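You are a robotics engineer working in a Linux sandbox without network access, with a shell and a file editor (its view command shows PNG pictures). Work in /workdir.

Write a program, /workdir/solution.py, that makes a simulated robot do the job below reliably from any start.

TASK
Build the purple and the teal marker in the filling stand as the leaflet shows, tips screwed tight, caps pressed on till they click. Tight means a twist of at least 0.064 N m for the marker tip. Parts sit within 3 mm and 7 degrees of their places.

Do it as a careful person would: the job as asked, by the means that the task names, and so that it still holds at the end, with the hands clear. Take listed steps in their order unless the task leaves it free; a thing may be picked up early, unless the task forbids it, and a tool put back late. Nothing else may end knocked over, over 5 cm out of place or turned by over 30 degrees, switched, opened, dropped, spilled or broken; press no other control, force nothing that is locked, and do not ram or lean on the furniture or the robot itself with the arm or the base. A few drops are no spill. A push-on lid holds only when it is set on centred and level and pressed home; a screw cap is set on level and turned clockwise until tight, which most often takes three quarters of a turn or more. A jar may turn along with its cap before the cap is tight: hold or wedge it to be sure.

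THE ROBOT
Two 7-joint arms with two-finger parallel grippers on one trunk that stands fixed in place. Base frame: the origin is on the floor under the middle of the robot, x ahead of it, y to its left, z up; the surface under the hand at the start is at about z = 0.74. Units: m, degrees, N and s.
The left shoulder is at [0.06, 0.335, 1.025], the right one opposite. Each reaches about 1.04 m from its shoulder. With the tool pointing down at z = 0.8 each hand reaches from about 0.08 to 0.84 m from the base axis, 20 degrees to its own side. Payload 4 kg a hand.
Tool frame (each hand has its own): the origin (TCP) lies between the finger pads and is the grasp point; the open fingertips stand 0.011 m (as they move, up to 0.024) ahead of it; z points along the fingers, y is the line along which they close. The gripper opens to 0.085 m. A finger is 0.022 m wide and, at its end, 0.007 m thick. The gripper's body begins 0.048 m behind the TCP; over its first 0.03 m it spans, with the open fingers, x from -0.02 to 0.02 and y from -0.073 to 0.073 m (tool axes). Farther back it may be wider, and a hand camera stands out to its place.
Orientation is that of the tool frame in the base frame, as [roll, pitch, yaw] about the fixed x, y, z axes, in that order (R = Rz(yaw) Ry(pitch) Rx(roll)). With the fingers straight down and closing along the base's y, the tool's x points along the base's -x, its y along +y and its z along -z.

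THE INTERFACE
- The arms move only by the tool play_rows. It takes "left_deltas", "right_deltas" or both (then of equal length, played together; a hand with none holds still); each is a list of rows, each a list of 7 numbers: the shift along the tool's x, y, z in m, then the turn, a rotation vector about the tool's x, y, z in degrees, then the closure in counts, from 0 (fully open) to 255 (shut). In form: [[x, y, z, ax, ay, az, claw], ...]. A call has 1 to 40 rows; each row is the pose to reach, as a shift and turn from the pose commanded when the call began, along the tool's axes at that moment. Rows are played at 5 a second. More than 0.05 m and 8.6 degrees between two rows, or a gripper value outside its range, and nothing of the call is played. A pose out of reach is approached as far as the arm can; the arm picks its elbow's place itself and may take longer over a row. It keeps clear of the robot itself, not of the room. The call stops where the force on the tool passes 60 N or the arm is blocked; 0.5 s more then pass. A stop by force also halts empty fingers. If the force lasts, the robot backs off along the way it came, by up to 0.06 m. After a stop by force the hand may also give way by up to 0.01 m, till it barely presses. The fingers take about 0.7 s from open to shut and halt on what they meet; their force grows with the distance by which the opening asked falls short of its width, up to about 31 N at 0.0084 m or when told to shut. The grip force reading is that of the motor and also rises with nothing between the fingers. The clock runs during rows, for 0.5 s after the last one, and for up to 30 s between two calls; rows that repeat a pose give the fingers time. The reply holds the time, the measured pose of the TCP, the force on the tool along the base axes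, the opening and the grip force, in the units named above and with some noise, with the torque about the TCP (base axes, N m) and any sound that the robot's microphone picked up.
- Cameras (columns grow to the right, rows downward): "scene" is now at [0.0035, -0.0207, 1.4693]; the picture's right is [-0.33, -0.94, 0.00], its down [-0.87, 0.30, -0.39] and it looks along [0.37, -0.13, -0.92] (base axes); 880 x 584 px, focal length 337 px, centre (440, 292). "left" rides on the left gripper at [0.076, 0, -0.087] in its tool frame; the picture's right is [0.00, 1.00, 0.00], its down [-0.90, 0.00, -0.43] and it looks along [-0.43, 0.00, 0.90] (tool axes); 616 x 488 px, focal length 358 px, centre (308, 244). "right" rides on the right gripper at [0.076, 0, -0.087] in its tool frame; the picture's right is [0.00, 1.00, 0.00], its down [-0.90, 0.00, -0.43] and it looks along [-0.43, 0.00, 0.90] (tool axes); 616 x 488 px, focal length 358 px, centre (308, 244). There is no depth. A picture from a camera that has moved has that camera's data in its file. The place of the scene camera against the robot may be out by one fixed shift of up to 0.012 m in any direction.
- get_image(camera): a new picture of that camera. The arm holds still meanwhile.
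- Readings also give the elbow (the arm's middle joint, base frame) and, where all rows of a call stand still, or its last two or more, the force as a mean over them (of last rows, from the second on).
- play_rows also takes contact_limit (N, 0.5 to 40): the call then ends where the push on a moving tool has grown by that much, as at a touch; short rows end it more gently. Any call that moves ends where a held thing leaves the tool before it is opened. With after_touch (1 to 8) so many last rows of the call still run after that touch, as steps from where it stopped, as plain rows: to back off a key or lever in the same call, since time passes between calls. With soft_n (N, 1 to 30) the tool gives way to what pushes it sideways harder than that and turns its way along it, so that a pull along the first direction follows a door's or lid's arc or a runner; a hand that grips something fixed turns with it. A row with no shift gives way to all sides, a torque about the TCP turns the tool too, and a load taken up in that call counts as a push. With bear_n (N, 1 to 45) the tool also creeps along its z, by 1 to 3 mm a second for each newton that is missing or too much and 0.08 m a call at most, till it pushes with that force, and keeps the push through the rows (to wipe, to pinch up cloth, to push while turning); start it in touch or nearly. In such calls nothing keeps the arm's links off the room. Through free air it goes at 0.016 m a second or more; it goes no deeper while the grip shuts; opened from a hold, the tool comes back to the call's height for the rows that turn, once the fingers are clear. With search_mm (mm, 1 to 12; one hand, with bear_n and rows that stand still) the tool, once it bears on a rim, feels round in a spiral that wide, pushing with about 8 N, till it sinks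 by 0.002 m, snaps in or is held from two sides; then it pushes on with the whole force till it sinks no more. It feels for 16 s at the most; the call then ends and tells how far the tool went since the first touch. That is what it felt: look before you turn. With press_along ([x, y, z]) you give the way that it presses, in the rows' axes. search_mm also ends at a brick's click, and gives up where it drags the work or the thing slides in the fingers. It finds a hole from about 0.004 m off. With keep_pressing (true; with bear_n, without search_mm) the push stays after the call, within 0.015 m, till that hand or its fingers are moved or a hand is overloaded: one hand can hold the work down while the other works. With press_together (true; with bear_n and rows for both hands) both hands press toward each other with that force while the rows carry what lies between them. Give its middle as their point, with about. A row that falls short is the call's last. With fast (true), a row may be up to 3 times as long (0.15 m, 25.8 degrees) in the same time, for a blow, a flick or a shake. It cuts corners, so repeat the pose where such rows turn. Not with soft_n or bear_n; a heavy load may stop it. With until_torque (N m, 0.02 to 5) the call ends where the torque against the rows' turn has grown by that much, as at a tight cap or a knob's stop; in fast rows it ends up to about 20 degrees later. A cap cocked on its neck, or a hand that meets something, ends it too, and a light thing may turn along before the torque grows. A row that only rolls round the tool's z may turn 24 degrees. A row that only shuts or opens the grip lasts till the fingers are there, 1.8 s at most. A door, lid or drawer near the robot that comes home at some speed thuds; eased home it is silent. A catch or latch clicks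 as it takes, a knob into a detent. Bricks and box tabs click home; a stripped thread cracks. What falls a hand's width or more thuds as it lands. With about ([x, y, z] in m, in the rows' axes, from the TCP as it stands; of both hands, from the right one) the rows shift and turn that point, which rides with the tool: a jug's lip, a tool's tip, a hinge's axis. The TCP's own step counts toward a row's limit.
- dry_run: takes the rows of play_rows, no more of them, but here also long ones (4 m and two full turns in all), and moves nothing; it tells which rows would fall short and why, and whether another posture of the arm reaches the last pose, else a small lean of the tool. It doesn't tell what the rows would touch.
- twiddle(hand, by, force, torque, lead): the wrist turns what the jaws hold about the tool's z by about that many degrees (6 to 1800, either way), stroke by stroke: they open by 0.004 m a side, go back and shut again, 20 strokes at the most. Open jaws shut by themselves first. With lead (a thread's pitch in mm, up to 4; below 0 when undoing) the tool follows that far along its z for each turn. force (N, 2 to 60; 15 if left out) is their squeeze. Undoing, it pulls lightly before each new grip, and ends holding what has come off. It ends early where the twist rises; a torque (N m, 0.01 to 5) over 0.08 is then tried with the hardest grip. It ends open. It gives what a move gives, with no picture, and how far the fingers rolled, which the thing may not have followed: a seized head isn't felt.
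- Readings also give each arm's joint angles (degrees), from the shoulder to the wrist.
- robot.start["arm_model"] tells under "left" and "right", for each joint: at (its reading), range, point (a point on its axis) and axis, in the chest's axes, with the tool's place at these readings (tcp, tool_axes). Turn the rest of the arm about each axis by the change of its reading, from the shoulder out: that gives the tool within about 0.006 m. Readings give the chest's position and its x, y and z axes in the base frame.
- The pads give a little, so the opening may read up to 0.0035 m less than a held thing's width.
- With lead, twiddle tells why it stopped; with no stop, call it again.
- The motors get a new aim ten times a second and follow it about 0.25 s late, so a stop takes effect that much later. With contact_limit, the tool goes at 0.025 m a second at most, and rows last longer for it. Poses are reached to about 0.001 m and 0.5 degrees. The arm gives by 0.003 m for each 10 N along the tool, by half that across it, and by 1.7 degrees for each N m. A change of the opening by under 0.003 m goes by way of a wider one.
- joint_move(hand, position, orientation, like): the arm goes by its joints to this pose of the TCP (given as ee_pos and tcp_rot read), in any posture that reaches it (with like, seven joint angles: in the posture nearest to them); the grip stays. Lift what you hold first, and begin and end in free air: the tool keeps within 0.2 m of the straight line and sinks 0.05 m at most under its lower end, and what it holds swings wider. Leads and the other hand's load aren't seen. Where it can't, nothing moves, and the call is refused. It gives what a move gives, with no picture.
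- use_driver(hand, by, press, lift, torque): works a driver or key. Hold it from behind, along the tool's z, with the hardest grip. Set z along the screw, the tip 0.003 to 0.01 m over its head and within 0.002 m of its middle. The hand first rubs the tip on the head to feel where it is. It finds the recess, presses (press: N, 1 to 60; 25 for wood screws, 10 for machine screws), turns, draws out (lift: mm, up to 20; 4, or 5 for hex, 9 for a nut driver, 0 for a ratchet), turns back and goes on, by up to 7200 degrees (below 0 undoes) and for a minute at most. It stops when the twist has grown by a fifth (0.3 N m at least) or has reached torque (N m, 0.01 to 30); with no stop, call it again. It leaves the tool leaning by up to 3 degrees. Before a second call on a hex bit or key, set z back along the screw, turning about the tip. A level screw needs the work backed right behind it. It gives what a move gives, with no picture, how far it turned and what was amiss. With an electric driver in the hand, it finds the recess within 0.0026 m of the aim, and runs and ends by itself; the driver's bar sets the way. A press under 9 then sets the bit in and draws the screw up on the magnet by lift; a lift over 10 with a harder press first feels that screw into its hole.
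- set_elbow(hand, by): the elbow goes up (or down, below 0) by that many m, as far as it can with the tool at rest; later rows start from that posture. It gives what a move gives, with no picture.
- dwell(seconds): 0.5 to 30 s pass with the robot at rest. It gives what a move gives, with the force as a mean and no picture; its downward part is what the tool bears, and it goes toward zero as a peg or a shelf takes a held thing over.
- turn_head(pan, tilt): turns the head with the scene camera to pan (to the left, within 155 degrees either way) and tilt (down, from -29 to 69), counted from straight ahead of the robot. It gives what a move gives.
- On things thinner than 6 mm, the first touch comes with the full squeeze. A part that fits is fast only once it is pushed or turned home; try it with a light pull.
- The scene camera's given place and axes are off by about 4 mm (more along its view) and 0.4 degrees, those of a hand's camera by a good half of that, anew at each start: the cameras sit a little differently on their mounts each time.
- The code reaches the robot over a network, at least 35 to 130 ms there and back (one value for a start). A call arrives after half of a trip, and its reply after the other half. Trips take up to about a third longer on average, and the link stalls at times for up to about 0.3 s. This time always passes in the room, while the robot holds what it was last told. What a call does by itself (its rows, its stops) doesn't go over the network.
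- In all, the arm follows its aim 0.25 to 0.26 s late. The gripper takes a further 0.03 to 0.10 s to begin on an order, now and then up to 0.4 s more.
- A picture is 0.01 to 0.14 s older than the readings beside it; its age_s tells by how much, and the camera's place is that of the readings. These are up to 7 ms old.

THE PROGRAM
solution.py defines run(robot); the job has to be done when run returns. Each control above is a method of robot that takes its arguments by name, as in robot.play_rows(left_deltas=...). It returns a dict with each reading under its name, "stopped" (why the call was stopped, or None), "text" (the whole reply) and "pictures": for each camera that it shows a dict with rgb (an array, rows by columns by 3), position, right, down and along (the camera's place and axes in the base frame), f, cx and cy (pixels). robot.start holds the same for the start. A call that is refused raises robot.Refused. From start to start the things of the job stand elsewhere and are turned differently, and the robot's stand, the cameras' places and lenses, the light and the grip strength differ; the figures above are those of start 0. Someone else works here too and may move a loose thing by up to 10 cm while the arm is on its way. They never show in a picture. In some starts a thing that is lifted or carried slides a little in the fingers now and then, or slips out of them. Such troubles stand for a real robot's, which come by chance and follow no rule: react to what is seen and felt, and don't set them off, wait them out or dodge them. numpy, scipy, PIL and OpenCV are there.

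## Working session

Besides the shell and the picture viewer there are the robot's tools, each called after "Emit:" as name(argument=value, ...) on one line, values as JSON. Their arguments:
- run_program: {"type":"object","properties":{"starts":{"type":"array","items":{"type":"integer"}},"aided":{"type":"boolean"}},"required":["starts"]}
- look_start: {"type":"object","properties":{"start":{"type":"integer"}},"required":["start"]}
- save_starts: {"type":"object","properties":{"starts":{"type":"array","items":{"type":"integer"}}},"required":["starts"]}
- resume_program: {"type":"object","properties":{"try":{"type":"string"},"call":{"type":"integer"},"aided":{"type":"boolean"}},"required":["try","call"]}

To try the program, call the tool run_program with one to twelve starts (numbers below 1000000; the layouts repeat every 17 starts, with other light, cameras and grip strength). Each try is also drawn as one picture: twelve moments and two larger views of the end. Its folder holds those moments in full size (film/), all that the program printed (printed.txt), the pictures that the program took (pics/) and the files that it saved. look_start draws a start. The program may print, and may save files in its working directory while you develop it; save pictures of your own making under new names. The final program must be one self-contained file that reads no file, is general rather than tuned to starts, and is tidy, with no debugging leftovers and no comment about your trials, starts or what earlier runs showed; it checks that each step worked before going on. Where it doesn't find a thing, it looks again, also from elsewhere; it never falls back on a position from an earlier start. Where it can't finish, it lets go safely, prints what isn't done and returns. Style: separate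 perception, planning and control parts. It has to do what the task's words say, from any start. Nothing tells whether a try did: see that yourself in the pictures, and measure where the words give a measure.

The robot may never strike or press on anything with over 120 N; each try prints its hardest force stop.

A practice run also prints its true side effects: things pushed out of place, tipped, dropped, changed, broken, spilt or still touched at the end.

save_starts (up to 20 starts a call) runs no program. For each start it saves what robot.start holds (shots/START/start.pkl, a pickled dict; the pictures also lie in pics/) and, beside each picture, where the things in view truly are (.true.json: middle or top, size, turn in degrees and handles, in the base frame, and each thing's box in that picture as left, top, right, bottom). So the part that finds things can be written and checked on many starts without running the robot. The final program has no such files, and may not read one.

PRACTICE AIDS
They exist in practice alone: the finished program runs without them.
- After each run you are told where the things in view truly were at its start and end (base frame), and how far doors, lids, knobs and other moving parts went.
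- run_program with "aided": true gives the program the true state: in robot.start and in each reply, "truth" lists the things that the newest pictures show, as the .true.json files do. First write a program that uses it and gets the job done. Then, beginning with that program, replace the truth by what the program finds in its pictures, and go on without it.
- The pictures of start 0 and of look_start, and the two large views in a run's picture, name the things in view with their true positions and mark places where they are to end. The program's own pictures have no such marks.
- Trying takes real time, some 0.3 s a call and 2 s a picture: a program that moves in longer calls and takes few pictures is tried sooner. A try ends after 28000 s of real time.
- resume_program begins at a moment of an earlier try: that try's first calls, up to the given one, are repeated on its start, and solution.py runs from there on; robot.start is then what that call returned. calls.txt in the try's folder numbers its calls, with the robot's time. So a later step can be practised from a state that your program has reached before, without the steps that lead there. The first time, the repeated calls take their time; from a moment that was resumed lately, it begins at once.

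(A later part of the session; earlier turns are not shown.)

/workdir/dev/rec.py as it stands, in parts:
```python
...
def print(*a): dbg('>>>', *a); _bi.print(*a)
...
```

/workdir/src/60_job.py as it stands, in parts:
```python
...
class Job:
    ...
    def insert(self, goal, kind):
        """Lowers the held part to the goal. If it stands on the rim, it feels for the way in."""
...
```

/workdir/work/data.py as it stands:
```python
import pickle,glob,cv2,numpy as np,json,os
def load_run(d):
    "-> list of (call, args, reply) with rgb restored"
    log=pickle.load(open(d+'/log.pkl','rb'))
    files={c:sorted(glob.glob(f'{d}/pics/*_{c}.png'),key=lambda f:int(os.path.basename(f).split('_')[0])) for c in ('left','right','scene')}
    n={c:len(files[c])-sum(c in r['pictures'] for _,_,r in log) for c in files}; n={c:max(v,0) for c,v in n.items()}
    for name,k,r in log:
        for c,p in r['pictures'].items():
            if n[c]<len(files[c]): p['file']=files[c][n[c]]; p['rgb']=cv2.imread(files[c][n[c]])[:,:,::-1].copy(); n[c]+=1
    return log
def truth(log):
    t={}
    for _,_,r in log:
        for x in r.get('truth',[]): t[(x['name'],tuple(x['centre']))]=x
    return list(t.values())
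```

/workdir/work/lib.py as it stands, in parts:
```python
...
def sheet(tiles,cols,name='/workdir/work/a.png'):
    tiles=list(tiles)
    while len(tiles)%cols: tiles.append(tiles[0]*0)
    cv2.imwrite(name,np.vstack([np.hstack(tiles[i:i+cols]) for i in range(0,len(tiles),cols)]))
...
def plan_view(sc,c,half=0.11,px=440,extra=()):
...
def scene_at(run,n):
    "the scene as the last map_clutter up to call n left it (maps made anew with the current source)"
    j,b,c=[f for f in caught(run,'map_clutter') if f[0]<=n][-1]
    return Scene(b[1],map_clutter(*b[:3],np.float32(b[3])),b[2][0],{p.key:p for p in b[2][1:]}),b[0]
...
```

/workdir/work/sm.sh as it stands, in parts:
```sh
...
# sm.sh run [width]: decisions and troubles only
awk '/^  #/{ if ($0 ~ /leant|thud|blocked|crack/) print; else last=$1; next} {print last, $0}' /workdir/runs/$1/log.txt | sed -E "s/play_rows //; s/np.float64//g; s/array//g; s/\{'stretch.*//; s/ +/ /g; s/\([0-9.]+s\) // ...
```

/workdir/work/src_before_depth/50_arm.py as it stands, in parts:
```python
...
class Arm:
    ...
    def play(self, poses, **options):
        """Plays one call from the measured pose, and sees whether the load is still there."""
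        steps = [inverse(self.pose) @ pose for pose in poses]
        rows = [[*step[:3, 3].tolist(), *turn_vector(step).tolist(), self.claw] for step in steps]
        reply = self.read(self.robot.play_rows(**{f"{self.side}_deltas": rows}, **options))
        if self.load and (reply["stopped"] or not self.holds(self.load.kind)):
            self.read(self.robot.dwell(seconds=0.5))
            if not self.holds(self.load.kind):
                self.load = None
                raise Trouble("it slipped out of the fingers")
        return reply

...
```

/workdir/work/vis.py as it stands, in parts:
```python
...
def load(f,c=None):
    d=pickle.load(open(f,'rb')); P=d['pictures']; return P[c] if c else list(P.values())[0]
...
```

```bash
cd /workdir; grep -n "DROP" runs/035_start0/log.txt; awk '/DROP right/{f=1} f' runs/035_start0/log.txt | grep -v picture | sed -E "s/play_rows //; s/np.float64//g; s/array//g; s/, / /g; s/; the commanded pose is now the measured one//; s/\(the readings are from after the stop\)//" | cut -c1-215 | sed -n '1,3p;17,62p'
```

```text
60:-- DROP right teal barrel [ 574.7 -306.3  784.8]
196:-- DROP right purple barrel [ 465.1 -320.7  813.4]
-- DROP right teal barrel [ 574.7 -306.3  784.8]
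  #52 t=95.1 r 3  [0.5869 -0.3152 0.804] [150.2 17.5 -89.0] F [-0.8 1.1 0.4] w 0.0359 J [7 72 40 44 -43 108 -63] E [0.46 -0.29 1.15]  
  #53 dwell t=96.2 r 0 {'seconds': 0.5} [0.5869 -0.3152 0.804] [150.2 17.5 -89.0] F [-0.3 -0.8 0.0] w 0.0359 J [7 72 40 44 -43 108 -63] E [0.46 -0.29 1.15]  
  #68 t=120.4 r 5  [0.5895 -0.2406 1.0287] [179.9 -25.5 -0.3] F [-0.8 -0.3 0.1] w 0.0849 J [42 18 40 98 -12 43 0] E [0.17 -0.25 1.42]  
  #70 t=123.0 r 10  [0.4394 -0.2176 1.0311] [179.9 -25.5 -0.3] F [0.1 -0.5 -0.2] w 0.0849 J [63 -3 37 118 19 43 -38] E [0.06 -0.35 1.45]  
  #72 t=125.7 r 6  [0.4079 -0.0343 1.0316] [179.9 -25.5 0.2] F [0.4 1.2 0.4] w 0.0849 J [78 11 29 104 18 51 -60] E [0.09 -0.25 1.44]  
  #73 t=128.0 r 5  [0.3888 0.0798 1.0269] [179.9 -25.5 0.2] F [-0.7 -0.8 -0.4] w 0.0849 J [83 23 27 89 14 58 -65] E [0.09 -0.16 1.41]  
* find_stand (0.2s) (([427.6  77.2 777.9]) (178.3))
* find_parts (4.0s) teal cap [ 640 -256  756] | teal barrel [ 553 -305  750] lying -75 | purple barrel [472 -18 750] lying 8 | purple cap [619 -81 756] | purple cartridge [660  -6 790] | teal tip [731  64 767] | tea
== take cost 9.4 right teal barrel tool [ 551.1 -296.4  768.5] yaw -75 tilt 20 lean -110 spin None lying True {'stretch': 0.49 'twist': -31.72 'bend': 40.55 'roll': 62.56 'room': 0.43 'flare': -0.09 'lead': 0.49}
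  #75 t=136.8 r 10  [0.4575 -0.081 0.961] [162.1 -5.8 46.3] F [0.7 0.8 -0.8] w 0.0372 J [55 22 16 100 14 53 -3] E [0.16 -0.2 1.42]  
  #76 t=139.3 r 10  [0.5307 -0.2459 0.8984] [172.5 17.0 89.8] F [0.0 -0.7 0.5] w 0.0372 J [27 31 8 97 18 52 59] E [0.26 -0.24 1.38]  
  #77 t=140.7 r 4  [0.549 -0.2972 0.8793] [179.7 20.2 104.4] F [0.3 0.3 0.0] w 0.0372 J [20 34 6 95 22 52 76] E [0.28 -0.25 1.37]  
* track_resting (0.1s) (([ 553.6 -305.9  750.4]) 'moved' ([ 0.2 -0.6  0. ]) (0.0) 'TRUE-EST [-0.6 -0.1 -0.4] tilt 90/90')
  #79 t=142.0 r 3  [0.5519 -0.2976 0.8059] [-179.9 19.9 105.0] F [-0.4 -0.9 -1.4] w 0.0372 J [20 42 6 98 24 43 72] E [0.33 -0.24 1.34]  
* track_resting (0.1s) (([ 553.7 -306.   750.4]) 'moved' ([ 0.2 -0.   0. ]) (0.2) 'TRUE-EST [-0.7 -0.  -0.4] tilt 90/90')
  #81 t=144.6 r 9 {'contact_limit': 4.0} [0.5506 -0.297 0.7711] [-179.9 19.9 105.0] F [-0.6 -0.6 0.3] w 0.0372 J [21 46 7 99 24 38 70] E [0.34 -0.23 1.32]  
* track_resting (0.1s) (([ 553.8 -306.4  750.4]) 'moved' ([ 0.1 -0.4  0. ]) (0.0) 'TRUE-EST [-0.8  0.4 -0.4] tilt 90/90')
  #83 t=145.7 r 2  [0.5516 -0.2969 0.7681] [179.6 20.2 104.9] F [-0.3 0.3 -0.3] w 0.0372 J [21 46 8 100 25 37 69] E [0.35 -0.23 1.32]  
  #84 t=147.1 r 3  [0.5516 -0.2969 0.7683] [179.6 20.2 104.9] F [0.3 0.0 0.0] w 0.0206 J [21 46 8 100 25 37 69] E [0.35 -0.23 1.32]  
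  #85 t=149.3 r 8  [0.5516 -0.2976 0.8079] [179.6 20.2 104.9] F [0.0 -0.3 -0.4] w 0.0206 J [21 42 7 99 23 42 72] E [0.32 -0.24 1.34]  
== lay cost 9.2 right teal barrel tool [ 494.2 -146.9  768.3] yaw 135 tilt 20 lean -110 spin None lying True {'stretch': 0.52 'twist': 21.26 'bend': 53.37 'roll': -42.69 'room': 0.46 'flare': -0.07 'lead': 0.52}
  #86 t=152.8 r 10  [0.5347 -0.2481 0.8934] [176.1 8.2 57.0] F [-0.2 0.3 0.4] w 0.0206 J [23 34 12 90 2 60 44] E [0.28 -0.25 1.37]  
  #87 t=154.8 r 7  [0.5154 -0.2019 0.8921] [-176.5 6.7 9.8] F [0.5 0.1 -0.4] w 0.0206 J [24 36 18 88 -15 65 8] E [0.29 -0.23 1.36]  
  #88 t=156.7 r 7  [0.4964 -0.154 0.8925] [-178.5 18.3 -38.3] F [0.1 0.2 -0.5] w 0.0206 J [27 39 26 86 -31 74 -31] E [0.3 -0.21 1.35]  
  #89 t=157.9 r 3  [0.4935 -0.147 0.8782] [-179.8 20.1 -44.9] F [0.5 -0.2 -0.2] w 0.0206 J [27 40 26 88 -33 72 -35] E [0.3 -0.21 1.34]  
* track_held (1.1s) ('foot' ([37.2  0.3  5.3]) 'moved' ([-0.2  0.3  0. ]) ([0.1 0.1 0.1]) 'TRUE-EST [ 1.1  0.1 -0.2] tilt 90/90')
  #91 t=160.4 r 4  [0.4945 -0.1466 0.7891] [180.0 20.5 -44.9] F [0.3 0.5 -0.1] w 0.0206 J [25 49 22 91 -37 63 -30] E [0.35 -0.2 1.3]  
  #92 t=163.4 r 12 {'contact_limit': 4.0} [0.4952 -0.1476 0.7688] [179.9 20.5 -44.9] F [0.1 0.1 0.5] w 0.0206 J [24 51 22 91 -38 60 -28] E [0.36 -0.2 1.29]  
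  #93 t=164.8 r 3  [0.4955 -0.1474 0.7688] [179.9 20.5 -44.9] F [-0.2 -0.2 0.1] w 0.0353 J [24 51 22 91 -38 61 -28] E [0.36 -0.2 1.29]  
  #94 t=166.7 r 7  [0.4945 -0.1471 0.8282] [-180.0 20.4 -44.9] F [-0.5 0.0 -0.6] w 0.0353 J [26 45 24 90 -36 67 -31] E [0.33 -0.2 1.32]  
== take cost 3.2 right teal barrel tool [ 476.  -128.7  768.1] yaw 135 tilt 35 lean -55 spin None lying True {'stretch': 0.44 'twist': -56.88 'bend': 43.1 'roll': -142.9 'room': 0.28 'flare': -0.23 'lead': 0.44}
  #95 t=170.0 r 13  [0.4797 -0.132 0.879] [179.8 -27.8 -45.0] F [0.3 1.5 -0.2] w 0.0371 J [77 40 51 106 -4 41 -76] E [0.13 -0.06 1.34]  
  #96 set_elbow t=171.8 r 0 {'hand': 'right' 'by': 0.04668762391178904} [0.4795 -0.1315 0.8793] [179.8 -27.8 -44.9] F [-0.6 0.1 0.8] w 0.0371 J [60 33 24 105 22 44 -101] E [0.18 -0.13 1.38]  
  #97 t=173.0 r 3  [0.4755 -0.1295 0.8782] [180.0 -35.2 -45.2] F [0.3 -0.3 0.0] w 0.0371 J [68 36 29 107 28 43 -110] E [0.16 -0.1 1.36]  
* track_resting (0.1s) (([ 488.5 -140.8  750.4]) 'moved' ([ 1.2 -0.8  0. ]) (0.2) 'TRUE-EST [ 0.5 -0.2 -0.4] tilt 90/90')
  #99 t=174.3 r 3  [0.4771 -0.1297 0.8051] [-179.8 -35.1 -45.0] F [0.0 -0.4 -0.7] w 0.0371 J [68 45 30 109 28 33 -115] E [0.18 -0.05 1.32]  
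* track_resting (0.1s) (([ 488.2 -140.9  750.4]) 'moved' ([-0.2 -0.1  0. ]) (0.0) 'TRUE-EST [ 0.8 -0.1 -0.4] tilt 90/90')
  #101 t=176.7 r 8 {'contact_limit': 4.0} [0.4772 -0.129 0.7707] [180.0 -34.7 -45.3] F [0.0 0.4 0.0] w 0.0371 J [67 50 29 109 27 29 -117] E [0.19 -0.03 1.29]  
* track_resting (0.1s) (([ 488.2 -140.8  750.4]) 'moved' ([-0.   0.1  0. ]) (0.1) 'TRUE-EST [ 0.8 -0.2 -0.4] tilt 90/90')
  #103 t=177.9 r 2  [0.4774 -0.129 0.7678] [179.7 -35.3 -44.7] F [0.5 -0.7 -0.2] w 0.0371 J [68 51 30 109 27 29 -117] E [0.19 -0.03 1.29]  
  #104 t=179.4 r 3  [0.4774 -0.1289 0.7678] [179.7 -35.3 -44.7] F [0.6 0.5 0.0] w 0.0206 J [68 51 30 109 27 29 -117] E [0.19 -0.03 1.29]  
  #105 t=181.4 r 7  [0.4771 -0.1288 0.8084] [179.7 -35.3 -44.7] F [0.8 0.1 0.2] w 0.0206 J [67 45 28 109 29 34 -116] E [0.18 -0.05 1.32]  
== seat cost 1.0 right teal barrel tool [387.1  61.  806.9] yaw 88 tilt 55 lean -55 spin 270 lying False {'stretch': 0.35 'twist': 111.94 'bend': 52.42 'roll': -6.41 'room': 0.41 'flare': -0.13 'lead': 0.35}
  #106 t=185.0 r 14  [0.4312 -0.0335 0.9186] [-158.5 8.3 -66.8] F [-0.6 0.7 -0.4] w 0.0206 J [42 18 6 117 -12 23 -94] E [0.16 -0.25 1.43]  
  #107 t=187.2 r 8  [0.4031 0.0294 0.9184] [-165.9 43.4 -78.1] F [-0.4 1.7 0.1] w 0.0206 J [-11 36 -50 122 -63 10 -49] E [0.29 -0.38 1.37]  
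  #108 set_elbow t=189.0 r 0 {'hand': 'right' 'by': 0.043234599410616685} [0.4028 0.0292 0.9182] [-166.1 43.4 -78.3] F [0.3 -0.4 -0.2] w 0.0206 J [6 28 -24 123 -82 26 -35] E [0.25 -0.32 1.4]  
  #109 t=190.8 r 6  [0.3867 0.06 0.8679] [-179.6 54.7 -91.3] F [-0.2 0.5 -0.2] w 0.0206 J [6 42 -24 125 -105 34 -11] E [0.34 -0.3 1.34]  
  #110 set_elbow t=192.1 r 0 {'hand': 'right' 'by': 0.024587976881988542} [0.3871 0.0598 0.8679] [-179.5 54.7 -91.2] F [0.0 -0.4 -1.1] w 0.0206 J [16 40 -10 126 -104 44 -15] E [0.32 -0.26 1.35]  
```

```bash
cd /workdir && awk '/DROP/{f=1} f' runs/035_start13/log.txt | grep -v picture | sed -E "s/play_rows //; s/np.float64//g; s/array//g; s/, / /g; s/; the commanded pose is now the measured one//" | cut -c1-230 > work/o1.txt; n=$(grep -n "no way" work/o1.txt | head -1 | cut -d: -f1); head -1 work/o1.txt; sed -n "$((n-16)),$((n+12))p" work/o1.txt
```

```text
-- DROP left teal barrel [476.2 237.3 785.6]
  #91 t=143.4 r 5  [0.2534 -0.2224 1.045] [-179.7 -9.3 0.2] F [0.0 0.6 -1.0] w 0.0846 J [85 -23 30 122 20 73 -61] E [0.05 -0.49 1.41]  
  #92 set_elbow t=145.0 r 0 {'hand': 'right' 'by': 0.024289883477010214} [0.2534 -0.2222 1.0451] [-180.0 -9.2 0.2] F [-0.3 -0.6 -1.0] w 0.0846 J [63 -19 18 122 13 70 -50] E [0.0 -0.46 1.42]  
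  #93 t=145.7 r 1  [0.2452 -0.256 1.052] [-179.7 -6.9 -0.3] F [-0.2 0.5 -0.2] w 0.0846 J [62 -23 21 122 13 75 -45] E [-0.01 -0.47 1.41]  
  #94 set_elbow t=147.2 r 0 {'hand': 'right' 'by': 0.02052539317518009} [0.2454 -0.2556 1.0519] [-179.9 -6.9 -0.3] F [-0.4 0.3 -0.8] w 0.0846 J [42 -20 10 121 7 73 -35] E [-0.04 -0.43 1.42]  
  #95 t=148.0 r 1  [0.2414 -0.2837 1.0566] [-179.9 -4.7 0.3] F [-0.5 -0.1 -0.1] w 0.0846 J [41 -22 15 121 8 76 -28] E [-0.05 -0.44 1.41]  
  #96 set_elbow t=149.0 r 0 {'hand': 'right' 'by': 0.01581923624519809} [0.2416 -0.2834 1.0563] [179.9 -4.7 0.3] F [0.0 -0.5 0.1] w 0.0846 J [38 -22 12 121 7 76 -27] E [-0.06 -0.43 1.41]  
  #97 t=149.8 r 1  [0.2445 -0.3068 1.0566] [-179.8 -2.0 -0.2] F [-0.6 0.1 -0.4] w 0.0846 J [37 -21 18 120 7 78 -21] E [-0.05 -0.42 1.42]  
  #98 set_elbow t=150.9 r 0 {'hand': 'right' 'by': 0.016476108514234637} [0.2445 -0.3067 1.0566] [-180.0 -2.1 -0.2] F [-0.4 1.0 0.2] w 0.0846 J [28 -20 13 120 5 78 -17] E [-0.06 -0.4 1.42]  
  #99 t=152.5 r 1  [0.2617 -0.3239 1.0578] [-179.9 -1.4 0.2] F [-0.1 0.8 0.2] w 0.0846 J [28 -17 18 118 6 78 -11] E [-0.05 -0.39 1.43]  
  #100 set_elbow t=153.4 r 0 {'hand': 'right' 'by': 0.01477138411535094} [0.2617 -0.3239 1.0577] [-179.9 -1.3 0.2] F [0.1 -0.4 0.1] w 0.0846 J [28 -17 18 118 6 78 -11] E [-0.05 -0.39 1.43]  
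  #101 t=154.5 r 3  [0.2792 -0.3385 1.0602] [179.9 -0.1 -0.1] F [0.1 -0.3 0.1] w 0.0846 J [27 -14 22 115 6 78 -7] E [-0.03 -0.38 1.44]  
  #102 t=157.3 l 7  [0.3731 0.1799 1.0183] [174.3 -4.6 -41.7] F [-0.4 0.2 0.3] w 0.0852 J [15 6 -5 106 -7 66 25] E [0.1 0.32 1.44]  
  #103 t=159.3 l 6  [0.4722 0.0136 0.9724] [177.9 -14.9 -83.5] F [-0.5 0.0 -0.4] w 0.0852 J [19 28 -16 87 -7 58 54] E [0.25 0.27 1.4]  
  #104 t=161.8 l 6  [0.5614 -0.1434 0.932] [-167.0 -19.0 -127.7] F [-0.2 0.0 0.9] w 0.0852 J [24 51 -26 57 2 61 86] E [0.36 0.2 1.29]  
  #105 set_elbow t=162.8 l 0 {'hand': 'left' 'by': 0.017498715793874846} [0.5607 -0.144 0.9318] [-166.9 -19.0 -127.7] F [-0.3 -0.1 0.1] w 0.0852 J [26 50 -21 57 -3 61 89] E [0.35 0.19 1.3]  
  #106 t=164.4 l 5  [0.6102 -0.2238 0.9102] [-158.1 -14.7 -149.5] F [-0.6 0.2 1.2] w 0.0852 J [32 66 -24 28 1 71 107] E [0.39 0.13 1.2]  
>>> teal barrel: the left arm has no way there
  #108 t=165.7 l 2  [0.61 -0.2239 0.9102] [-158.1 -14.7 -149.5] F [0.4 0.6 0.1] w 0.0852 J [32 66 -24 28 1 71 107] E [0.39 0.13 1.2]  
  #109 t=168.6 l 8  [0.5929 -0.2093 0.9801] [-158.1 -14.7 -149.5] F [-0.4 0.5 -0.4] w 0.0852 J [31 60 -24 29 1 76 106] E [0.37 0.14 1.24]  
== survey teal barrel
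  #110 t=171.1 l 9  [0.466 -0.0844 1.0219] [-176.9 -25.6 -96.7] F [-0.1 0.1 0.5] w 0.0852 J [22 29 -20 80 -13 56 63] E [0.25 0.26 1.39]  
  #111 t=172.2 l 3  [0.4499 -0.07 1.0278] [180.0 -25.5 -90.1] F [-0.4 0.4 1.1] w 0.0852 J [22 26 -19 84 -14 56 58] E [0.23 0.27 1.4]  
  #113 t=174.9 l 6  [0.5428 0.1013 1.0293] [180.0 -25.4 -90.1] F [0.2 -0.2 0.6] w 0.0852 J [0 28 -18 79 -17 68 80] E [0.26 0.34 1.4]  
  #114 t=176.3 l 4  [0.5809 0.1732 1.0273] [180.0 -25.5 -90.1] F [0.5 -0.4 0.2] w 0.0852 J [-6 32 -16 73 -18 74 88] E [0.28 0.36 1.38]  
  #116 t=178.6 l 8  [0.586 0.11 1.0275] [-179.6 -18.8 -41.5] F [1.1 -0.1 -0.7] w 0.0852 J [19 24 0 82 -8 57 26] E [0.22 0.28 1.41]  
  #117 t=181.5 l 8  [0.5877 0.0606 1.0294] [179.9 -25.3 -0.4] F [0.3 0.2 0.2] w 0.0852 J [45 25 17 83 7 51 -34] E [0.19 0.21 1.41]  
  #119 t=183.4 l 6  [0.5904 -0.1166 1.0293] [-180.0 -24.7 -18.6] F [0.9 0.5 -0.1] w 0.0852 J [49 39 9 59 5 60 -26] E [0.24 0.14 1.35]  
  #120 t=185.2 l 5  [0.5938 -0.2239 1.0256] [179.9 -25.8 -29.9] F [0.4 1.0 -0.9] w 0.0852 J [51 51 5 36 4 68 -19] E [0.27 0.08 1.29]  
  #122 t=187.8 l 10  [0.4441 -0.205 1.0312] [-179.9 -25.3 -30.1] F [-0.9 0.1 -0.8] w 0.0852 J [65 34 9 68 8 56 -31] E [0.16 0.12 1.37]  
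```

View /workdir/runs/035_start0/film.png

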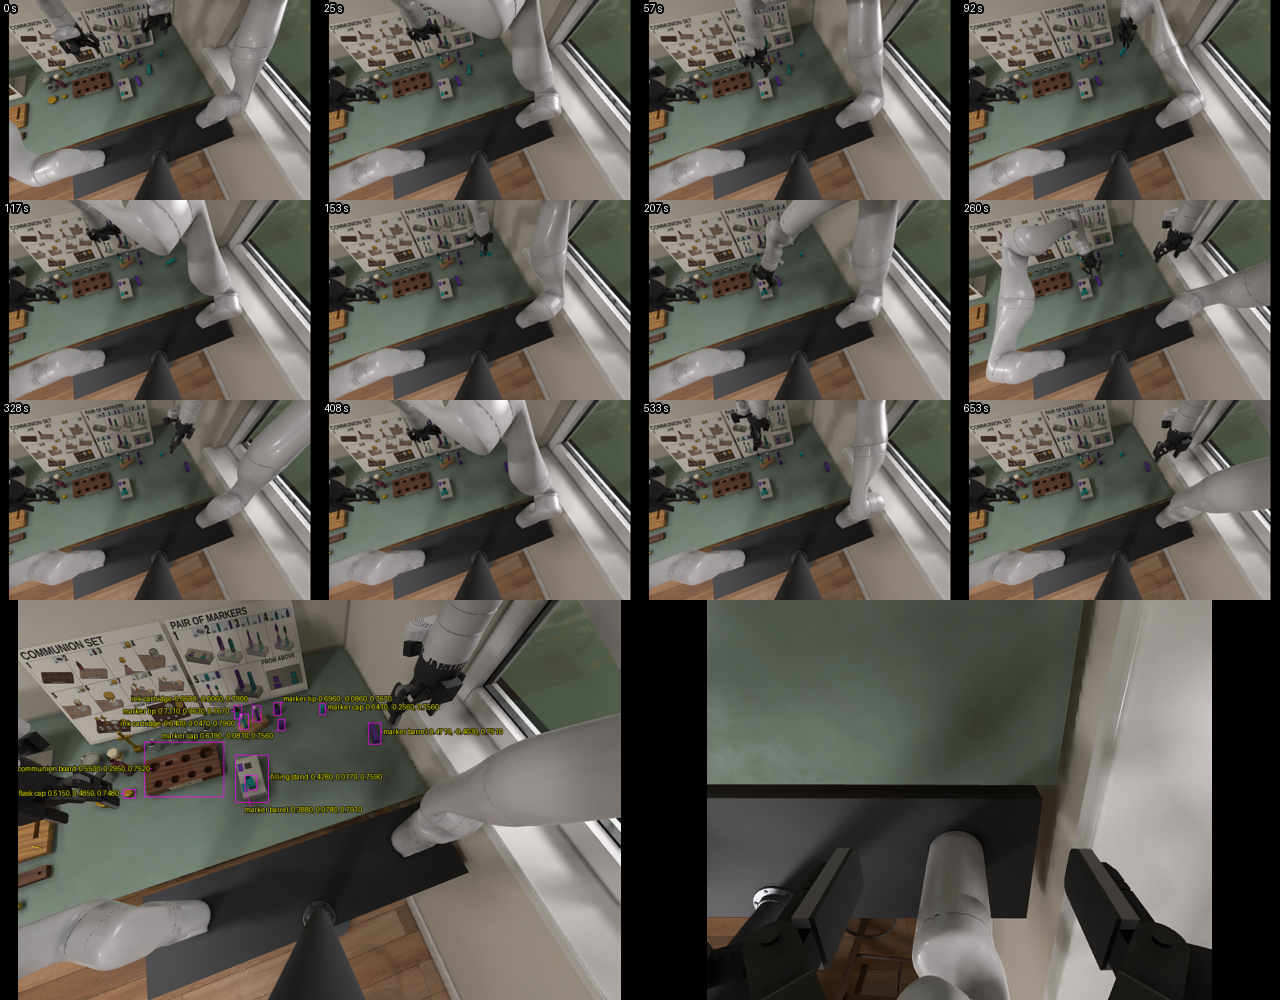

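```bash
cd /workdir && cat > work/ctx.sh <<'EOF'
#!/bin/bash
# ctx.sh RUN PATTERN before after [nth] [width]
cd /workdir; grep -v picture runs/$1/log.txt | sed -E "s/play_rows //; s/np.float64//g; s/array//g; s/, / /g; s/; the commanded pose is now the measured one//; s/\(the readings are from after the stop\)//; s/ t=[0-9.]+//; s/[()']//g; s/ +/ /g; s/ w 0\.0[0-9]+//" | cut -c1-${6:-190} > work/o1.txt
n=$(grep -n "$2" work/o1.txt | sed -n "${5:-1}p" | cut -d: -f1); sed -n "$((n-$3)),$((n+$4))p" work/o1.txt
EOF
chmod +x work/ctx.sh; work/ctx.sh 035_start0 "passed its limit" 7 5; echo ...; work/ctx.sh 035_start0 "passed its limit" 4 3 3;  echo ...; work/ctx.sh 035_start0 "passed its limit" 4 3 5; echo ...; work/ctx.sh 035_start0 "short None" 8 6 1; echo ...; work/ctx.sh 035_start0 "short None" 3 3 3
```

```text
 #185 set_elbow l 0 {hand: left by: 0.018184979239237446} [0.309 0.2738 1.0521] [179.9 -6.0 0.2] F [-0.6 0.1 0.6] J [51 -14 28 116 9 71 -26] E [0.0 0.41 1.43] 
 #186 l 1 [0.2928 0.3071 1.0566] [179.6 -3.5 0.1] F [0.5 -0.4 0.1] J [49 -17 32 116 10 75 -21] E [-0.01 0.43 1.43] 
 #187 set_elbow l 0 {hand: left by: 0.016236428536122942} [0.2933 0.3073 1.0567] [179.8 -3.4 0.1] F [-0.2 -0.3 0.2] J [46 -16 29 116 9 75 -19] E [-0.01 0.41 1.43] 
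 #188 l 1 [0.2793 0.3403 1.0597] [179.9 0.1 -0.3] F [-1.2 0.2 0.2] J [44 -17 34 115 9 79 -12] E [-0.02 0.42 1.43] 
 #189 set_elbow l 0 {hand: left by: 0.018174418601342383} [0.2799 0.3409 1.0592] [179.9 0.3 -0.2] F [0.4 0.1 -0.5] J [32 -14 27 115 6 78 -8] E [-0.02 0.39 1.43] 
 #190 l 2 [0.2793 0.3393 1.0602] [-179.8 -0.3 -0.2] F [-1.0 -0.9 1.1] J [32 -15 26 115 7 78 -9] E [-0.03 0.39 1.43] 
 #191 r 8 [0.4007 -0.3819 0.9305] [179.8 0.2 -5.0] F [-0.1 0.2 0.1] J [8 14 21 115 -6 52 10] E [0.16 -0.32 1.43] 
 #192 r 5 [0.4206 -0.386 0.9073] [179.5 -0.1 -6.1] F [0.2 1.6 1.2] J [7 18 20 114 -8 49 11] E [0.19 -0.32 1.42] stopped in row 3 right hand: the force on the tool passed its limit at 60 N [s
>>> purple barrel: the right arm stopped short stopped in row 3 right hand: the force on the tool passed its limit at 60 N 
 #193 r 2 [0.4206 -0.383 0.907] [179.3 -0.1 -5.9] F [-0.2 6.6 -0.7] J [8 18 20 114 -7 49 10] E [0.19 -0.32 1.43] [stops so far: 1 the hardest at 60 N]
 #194 r 8 [0.4194 -0.3872 0.9778] [179.7 -0.1 -6.1] F [-0.1 -0.3 -0.9] J [8 12 21 107 -4 62 8] E [0.15 -0.32 1.44] [stops so far: 1 the hardest at 60 N]
== survey purple barrel
 #195 r 8 [0.4358 -0.2602 1.0035] [-170.8 -8.6 41.2] F [-0.3 0.1 0.1] J [7 12 8 103 -16 66 49] E [0.15 -0.33 1.43] [stops so far: 1 the hardest at 60 N]
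...
 #229 r 8 [0.4341 -0.3542 0.9033] [170.5 8.2 81.0] F [-0.4 -0.4 0.4] J [18 16 16 121 9 37 73] E [0.17 -0.3 1.43] [stops so far: 1 the hardest at 60 N]
 #230 r 7 [0.4345 -0.3772 0.8876] [174.3 -0.7 33.7] F [-0.2 0.2 -0.4] J [14 20 23 118 -6 40 46] E [0.2 -0.3 1.42] [stops so far: 1 the hardest at 60 N]
 #231 r 8 [0.4459 -0.393 0.8808] [177.5 1.8 -5.0] F [25.8 11.7 4.9] J [16 26 33 111 -15 49 19] E [0.24 -0.28 1.4] [stops so far: 1 the hardest at 60 N]
* track_resting 0.1s [ 470.8 -403.8 750.4] moved [-0.5 0. 0. ] 0.1 TRUE-EST [0.2 0.8 0.6] tilt 90/90
 #233 r 3 [0.4471 -0.4014 0.8507] [177.2 1.4 -5.3] F [-0.7 -0.8 -0.9] J [14 30 31 112 -17 44 22] E [0.26 -0.29 1.39] stopped in row 3 right hand: the force on the tool passed its limit at 60
>>> purple barrel: the right arm stopped short stopped in row 3 right hand: the force on the tool passed its limit at 60 N 
 #234 r 2 [0.4485 -0.3998 0.8505] [177.8 0.7 -5.7] F [1.2 0.3 -1.3] J [14 29 31 113 -18 43 22] E [0.27 -0.29 1.39] [stops so far: 2 the hardest at 60 N]
 #235 r 9 [0.4476 -0.4 0.9206] [177.8 0.5 -5.7] F [3.0 -1.1 -0.4] J [17 22 34 108 -12 54 17] E [0.22 -0.29 1.41] [stops so far: 2 the hardest at 60 N]
...
* find_stray 7.0s purple barrel [ 471.4 -403.7 750.4] heading -8 TRUE-EST [-0.4 0.7 0.6] tilt 90/90
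== take cost 11.1 right purple barrel tool [ 468.4 -403.3 766.2] yaw 172 tilt 0 lean 90 spin None lying True {stretch: 0.42 twist: -0.0 bend: 28.47 roll: 1.66 room: 0.5 flare: 0.07 lead: 0.4
 #286 r 8 [0.3695 -0.3519 0.902] [170.5 8.3 80.9] F [-0.9 -0.1 -0.1] J [147 -10 141 132 28 37 54] E [0.12 -0.35 1.44] [stops so far: 2 the hardest at 60 N]
 #287 r 7 [0.3859 -0.3734 0.8886] [174.1 -0.6 33.5] F [0.0 0.0 0.6] J [142 -16 144 126 22 39 19] E [0.16 -0.38 1.43] [stops so far: 2 the hardest at 60 N]
 #288 r 6 [0.4389 -0.3824 0.8849] [175.7 -2.4 -5.2] F [-0.9 0.7 1.4] J [149 -23 149 116 23 44 -19] E [0.21 -0.4 1.41] stopped in row 6 right hand: the force on the tool passed its limit at 6
>>> purple barrel: the right arm stopped short stopped in row 6 right hand: the force on the tool passed its limit at 60 N 
 #289 r 2 [0.4395 -0.3806 0.8844] [176.1 -2.1 -4.6] F [-0.5 3.8 -1.2] J [148 -24 149 116 23 44 -18] E [0.21 -0.4 1.41] [stops so far: 3 the hardest at 60 N]
 #290 r 1 [0.439 -0.3812 0.8883] [176.3 -2.0 -4.4] F [0.8 2.2 0.0] J [148 -23 148 115 22 45 -17] E [0.21 -0.4 1.41] [stops so far: 3 the hardest at 60 N]
...
 #305 r 6 [0.4503 -0.1309 1.0284] [-180.0 -25.4 90.1] F [-0.5 0.0 -0.1] J [148 -20 128 100 -10 60 78] E [0.18 -0.39 1.42] [stops so far: 3 the hardest at 60 N]
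 #306 set_elbow r 0 {hand: right by: 0.01704284178458048} [0.4505 -0.1311 1.0284] [-180.0 -25.4 90.0] F [-0.9 0.2 -1.1] J [152 -18 135 100 -13 61 81] E [0.18 -0.37 1.42] [stops so far: 3 the
 #308 set_elbow r 0 {hand: right by: 0.016958890186665958} [0.4504 -0.1312 1.0281] [-180.0 -25.4 90.0] F [-0.3 0.5 0.2] J [158 -17 143 100 -17 62 84] E [0.18 -0.36 1.43] [stops so far: 3 the
 #309 r 6 [0.5431 0.0409 1.0291] [-179.8 -25.4 90.0] F [-0.4 0.1 0.2] J [176 -44 120 70 20 66 44] E [0.35 -0.34 1.33] [stops so far: 3 the hardest at 60 N]
 #310 set_elbow r 0 {hand: right by: 0.055043652045872575} [0.5431 0.0409 1.0291] [180.0 -25.4 90.0] F [0.2 0.8 -0.1] J [176 -44 120 70 20 66 44] E [0.35 -0.34 1.33] [right hand out of reach
 #311 r 4 [0.5564 0.0641 1.0274] [179.9 -25.9 90.1] F [0.1 -0.3 -0.4] J [175 -59 94 66 48 76 28] E [0.42 -0.35 1.25] [right hand out of reach approached as far as the arm can: row 1 row 1: j
 #313 set_elbow r 0 {hand: right by: 0.12356740009005905} [0.5562 0.0641 1.0278] [179.9 -25.9 90.1] F [0.3 -0.2 -0.2] J [175 -59 94 66 48 76 28] E [0.42 -0.35 1.25] [right hand out of reach 
 #314 r 8 [0.5563 0.064 1.0276] [-179.9 -25.5 88.0] F [-0.9 -0.1 0.5] J [175 -59 92 66 50 77 25] E [0.42 -0.35 1.24] [right hand out of reach approached as far as the arm can: row 2 row 2: j
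>>> purple barrel: the right arm stopped short None
 #315 r 2 [0.5563 0.0639 1.0274] [-179.9 -25.5 88.0] F [0.1 0.2 -0.4] J [175 -59 92 66 50 77 25] E [0.42 -0.35 1.24] [stops so far: 3 the hardest at 60 N]
 #316 r 8 [0.5584 0.0631 1.0338] [-180.0 -25.9 87.6] F [-0.2 0.3 -0.7] J [175 -60 89 66 53 79 23] E [0.42 -0.35 1.24] [right hand out of reach approached as far as the arm can: row 2 row 2: 
== survey purple barrel
 #317 set_elbow r 0 {hand: right by: 0.13741731276233282} [0.5583 0.063 1.0341] [179.9 -25.8 87.6] F [-0.4 0.6 0.0] J [175 -56 97 66 45 75 27] E [0.41 -0.35 1.26] [right hand out of reach ap
 #318 r 2 [0.5416 0.0347 1.0348] [179.8 -26.0 88.2] F [-0.3 -0.1 0.5] J [170 -55 94 72 44 73 26] E [0.4 -0.38 1.27] [stops so far: 3 the hardest at 60 N]
 #319 set_elbow r 0 {hand: right by: 0.11969613382092657} [0.5416 0.0348 1.0346] [-180.0 -25.8 88.1] F [0.2 1.0 0.0] J [174 -43 119 72 20 65 42] E [0.34 -0.35 1.34] [right hand out of reach 
...
 #347 r 4 [0.5553 0.0627 1.0284] [-179.9 -25.5 89.9] F [0.5 0.1 0.0] J [176 -58 94 65 47 77 28] E [0.42 -0.35 1.25] [right hand out of reach approached as far as the arm can: row 1 row 1: jo
 #349 set_elbow r 0 {hand: right by: 0.11880704234333138} [0.5551 0.0624 1.0286] [-180.0 -25.5 89.9] F [-0.7 -0.1 0.6] J [175 -58 95 66 46 76 28] E [0.41 -0.35 1.26] [right hand out of reach
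 #350 r 8 [0.5547 0.063 1.0275] [-179.9 -25.6 89.4] F [0.4 0.6 -0.7] J [175 -59 92 66 49 77 27] E [0.42 -0.35 1.25] [right hand out of reach approached as far as the arm can: row 2 row 2: jo
>>> teal cartridge: the right arm stopped short None
 #351 r 2 [0.555 0.0625 1.0279] [-180.0 -25.6 89.5] F [0.1 0.1 0.8] J [175 -59 92 66 49 77 27] E [0.42 -0.35 1.25] [stops so far: 3 the hardest at 60 N]
 #352 r 9 [0.5549 0.0625 1.0333] [-179.9 -25.6 89.5] F [0.4 0.2 -0.2] J [175 -59 92 65 49 78 27] E [0.42 -0.34 1.25] [right hand out of reach approached as far as the arm can: row 2 row 2: j
== survey teal cartridge
```

```bash
cd /workdir && cat > work/t63.py <<'EOF'
import sys,time; sys.path.insert(0,'/workdir/work')
from lib import *
tiles=[]
for run,n in [('035_start0',270),('035_start3',60),('035_start13',60)]:
    sc,V=scene_at(run,n); im=plan_view(sc,np.array([0.55,-0.12]),half=0.43,px=500)
    for y in (-0.4,-0.45,-0.5): u=int((-0.12+0.43-y)*500/0.86); cv2.line(im,(u,0),(u,20),(0,0,255),1)
    tiles.append(im)
sheet(tiles,3)
EOF
python work/t63.py
```

```text
(no output)
```

View /workdir/work/a.png

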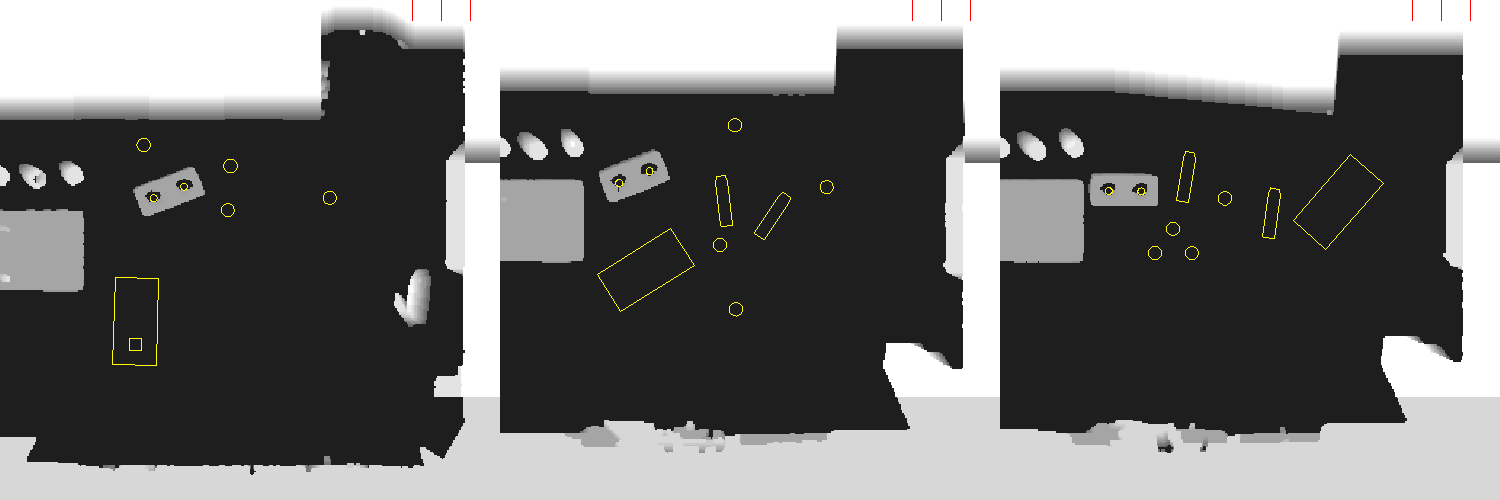

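```bash
cd /workdir
cat > work/t64.py <<'EOF'
import glob,pickle,numpy as np,sys
for f in sorted(glob.glob('/workdir/runs/0[23][0-9]_*/log.pkl')):
    log=pickle.load(open(f,'rb')); out=[]
    for s in ('left','right'):
        J=np.array([r[s+'_joint angles'] for n,k,r in log if s+'_joint angles' in r]); i=np.abs(J[:,2]).argmax()
        if abs(J[i,2])>65 or np.abs(J[:,0]).max()>105: out.append('%s maxJ1 %.0f, at max J3 %s'%(s,np.abs(J[:,0]).max(),J[i].round().astype(int)))
    if out: print(f.split('/')[-2],*out)
EOF
python work/t64.py; grep "^  #2[67][0-9] \|^  #28[0-6] " runs/035_start0/log.txt | grep -v picture | sed -E "s/play_rows //; s/, / /g; s/ t=[0-9.]+//; s/F \[[^]]*\]//; s/\{.*\}//; s/ +/ /g; s/ w 0\.0[0-9]+//; s/\[.stops.*//" | cut -c1-150; grep -n "def calibrate" -A42 src/31_fitting.py src/34_checking.py | cut -d- -f3- | cut -c1-130
```

```text
020_start0 right maxJ1 81, at max J3 [ 68  68  65  60 -12  99 -95]
025_start10 right maxJ1 90, at max J3 [-28  31 -65  83  28  84 143]
026_start1003 right maxJ1 77, at max J3 [-42  17 -76  90  16  86 146]
026_start1006 right maxJ1 70, at max J3 [-34  35 -77  83  34  89 138]
026_start1007 right maxJ1 92, at max J3 [-33  34 -75  84  32  86 139]
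026_start1008 right maxJ1 81, at max J3 [-31  21 -72  86  20  87 139]
031_start0 right maxJ1 82, at max J3 [-16  54 -68 123 -38  -3 -75]
031_start2 right maxJ1 72, at max J3 [-30  34 -68  89  32  79 139]
031_start4 left maxJ1 81, at max J3 [-33  27 -82  86  26  90 132]
032_start13 right maxJ1 101, at max J3 [-44  39 -87  93  39  86 135]
032_start15 right maxJ1 78, at max J3 [-36  20 -74  88  19  87 141]
033_start1012 left maxJ1 95, at max J3 [ -7  47 -66 108  50  60 172]
033_start1015 left maxJ1 26, at max J3 [-26  31 -66  79  28  88 142]
033_start1016 right maxJ1 82, at max J3 [-42  34 -84  84  34  91 141]
033_start1017 left maxJ1 40, at max J3 [-40  27 -87  90  27  89 132]
033_start1018 right maxJ1 78, at max J3 [-39  38 -82  90  38  85 135]
033_start1019 right maxJ1 74, at max J3 [-30  29 -66  81  27  87 144]
035_start0 right maxJ1 176, at max J3 [156 -20 160 114  15  46 -10]
035_start10 right maxJ1 92, at max J3 [-28  31 -65  83  28  84 143]
035_start13 right maxJ1 85, at max J3 [-44  39 -87  93  39  86 135]
035_start15 right maxJ1 82, at max J3 [-36  20 -74  88  19  87 141]
 #260 set_elbow r 0 [0.3964 -0.3749 1.0441] [179.0 0.5 -84.8] J [113 -10 114 102 9 75 -85] E [0.1 -0.39 1.44] 
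 #261 r 1 [0.4069 -0.3775 1.0437] [178.0 0.2 -78.1] J [116 -14 114 100 14 77 -84] E [0.12 -0.41 1.43] 
 #262 set_elbow r 0 [0.4068 -0.3767 1.044] [178.0 0.2 -78.1] J [121 -12 121 100 11 76 -80] E [0.11 -0.39 1.44] 
 #263 r 1 [0.4189 -0.3796 1.0446] [177.3 1.2 -70.8] J [122 -16 120 97 14 78 -76] E [0.13 -0.42 1.43] 
 #264 set_elbow r 0 [0.4186 -0.3794 1.0445] [177.3 1.2 -70.9] J [124 -15 123 97 12 78 -74] E [0.13 -0.41 1.43] 
 #265 r 1 [0.435 -0.3802 1.0449] [175.7 2.7 -64.1] J [129 -20 124 92 16 82 -71] E [0.16 -0.43 1.42] 
 #266 set_elbow r 0 [0.4346 -0.3803 1.0454] [175.7 2.6 -64.0] J [136 -17 135 92 12 81 -66] E [0.16 -0.4 1.43] 
 #267 r 1 [0.455 -0.3825 1.0441] [174.1 4.6 -57.3] J [138 -23 134 86 15 85 -63] E [0.19 -0.42 1.41] 
 #268 set_elbow r 0 [0.4554 -0.3829 1.0445] [174.1 4.5 -57.4] J [150 -20 153 86 9 84 -55] E [0.19 -0.38 1.42] 
 #269 r 4 [0.5024 -0.3873 1.0445] [172.0 7.8 -50.4] J [150 -31 145 72 16 93 -54] E [0.25 -0.42 1.39] 
 #271 set_elbow r 0 [0.5021 -0.3873 1.0448] [172.0 7.8 -50.5] J [156 -29 155 72 11 92 -50] E [0.25 -0.4 1.39] 
 #272 r 4 [0.5047 -0.3762 1.0155] [172.5 8.9 -29.5] J [150 -33 139 76 21 90 -40] E [0.27 -0.43 1.38] 
 #273 set_elbow r 0 [0.5044 -0.3767 1.0152] [172.5 9.0 -29.7] J [160 -30 158 76 13 88 -31] E [0.26 -0.39 1.39] 
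 #274 r 4 [0.5041 -0.359 0.9763] [173.2 11.7 -2.3] J [155 -35 140 81 26 85 -19] E [0.28 -0.41 1.37] 
 #275 set_elbow r 0 [0.5042 -0.359 0.9768] [173.2 11.6 -2.4] J [163 -32 155 81 18 83 -12] E [0.28 -0.38 1.38] 
 #276 r 1 [0.5042 -0.3559 0.9663] [173.6 12.7 4.9] J [161 -34 150 82 22 82 -8] E [0.28 -0.39 1.38] 
 #277 set_elbow r 0 [0.5041 -0.3562 0.9665] [173.6 12.6 4.8] J [165 -32 157 82 18 82 -6] E [0.28 -0.37 1.38] 
 #278 r 7 [0.5067 -0.3357 0.9182] [177.8 17.6 39.5] J [159 -42 135 86 36 82 9] E [0.32 -0.42 1.34] 
 #279 set_elbow r 0 [0.507 -0.3357 0.9186] [177.8 17.6 39.4] J [172 -36 160 85 23 76 21] E [0.31 -0.35 1.36] 
 #281 r 8 [0.4675 -0.3318 0.9178] [178.5 14.4 88.5] J [153 -30 131 107 41 64 47] E [0.25 -0.41 1.39] 
 #282 set_elbow r 0 [0.4683 -0.3318 0.9179] [178.6 14.3 88.2] J [166 -25 152 106 31 58 58] E [0.24 -0.36 1.41] 
 #283 r 8 [0.4336 -0.3298 0.9165] [179.8 19.5 129.8] J [151 -18 130 124 47 46 78] E [0.18 -0.38 1.42] 
 #284 set_elbow r 0 [0.4338 -0.3297 0.9164] [179.9 19.5 129.8] J [162 -15 146 123 40 42 85] E [0.17 -0.35 1.43] 
 #286 r 8 [0.3695 -0.3519 0.902] [170.5 8.3 80.9] J [147 -10 141 132 28 37 54] E [0.12 -0.35 1.44] 
src/31_fitting.py:237:def calibrate(camera, stand, views, others, known_height):
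    """Finds how the camera sits on its mount from views of the stand's two patches."""
    def model(values):
        camera.mount = start @ nudge(np.eye(4), values[6:12], (0.003,) * 3 + (0.3,) * 3)
        camera.edge_bias = 0.3 + 0.1 * values[12]
        spread = (0.01, 0.01, 0.0 if known_height else 0.003, 0.0, 0.0, 5.0)
        return [stand.at(nudge(shift(*stand.middle()), values[:6], spread) @ stand.pose)]

    start = camera.mount
    fit = fit_edges(model, 13, views, others, reaches=(12, 6, 3, 2))
    seen = fit.expected > 30
    camera.calibrated = bool(seen.sum() > 2 and np.all(fit.matched[seen] > fit.expected[seen] / 2))
    if not camera.calibrated:
        camera.mount = start
    return fit.thing
```

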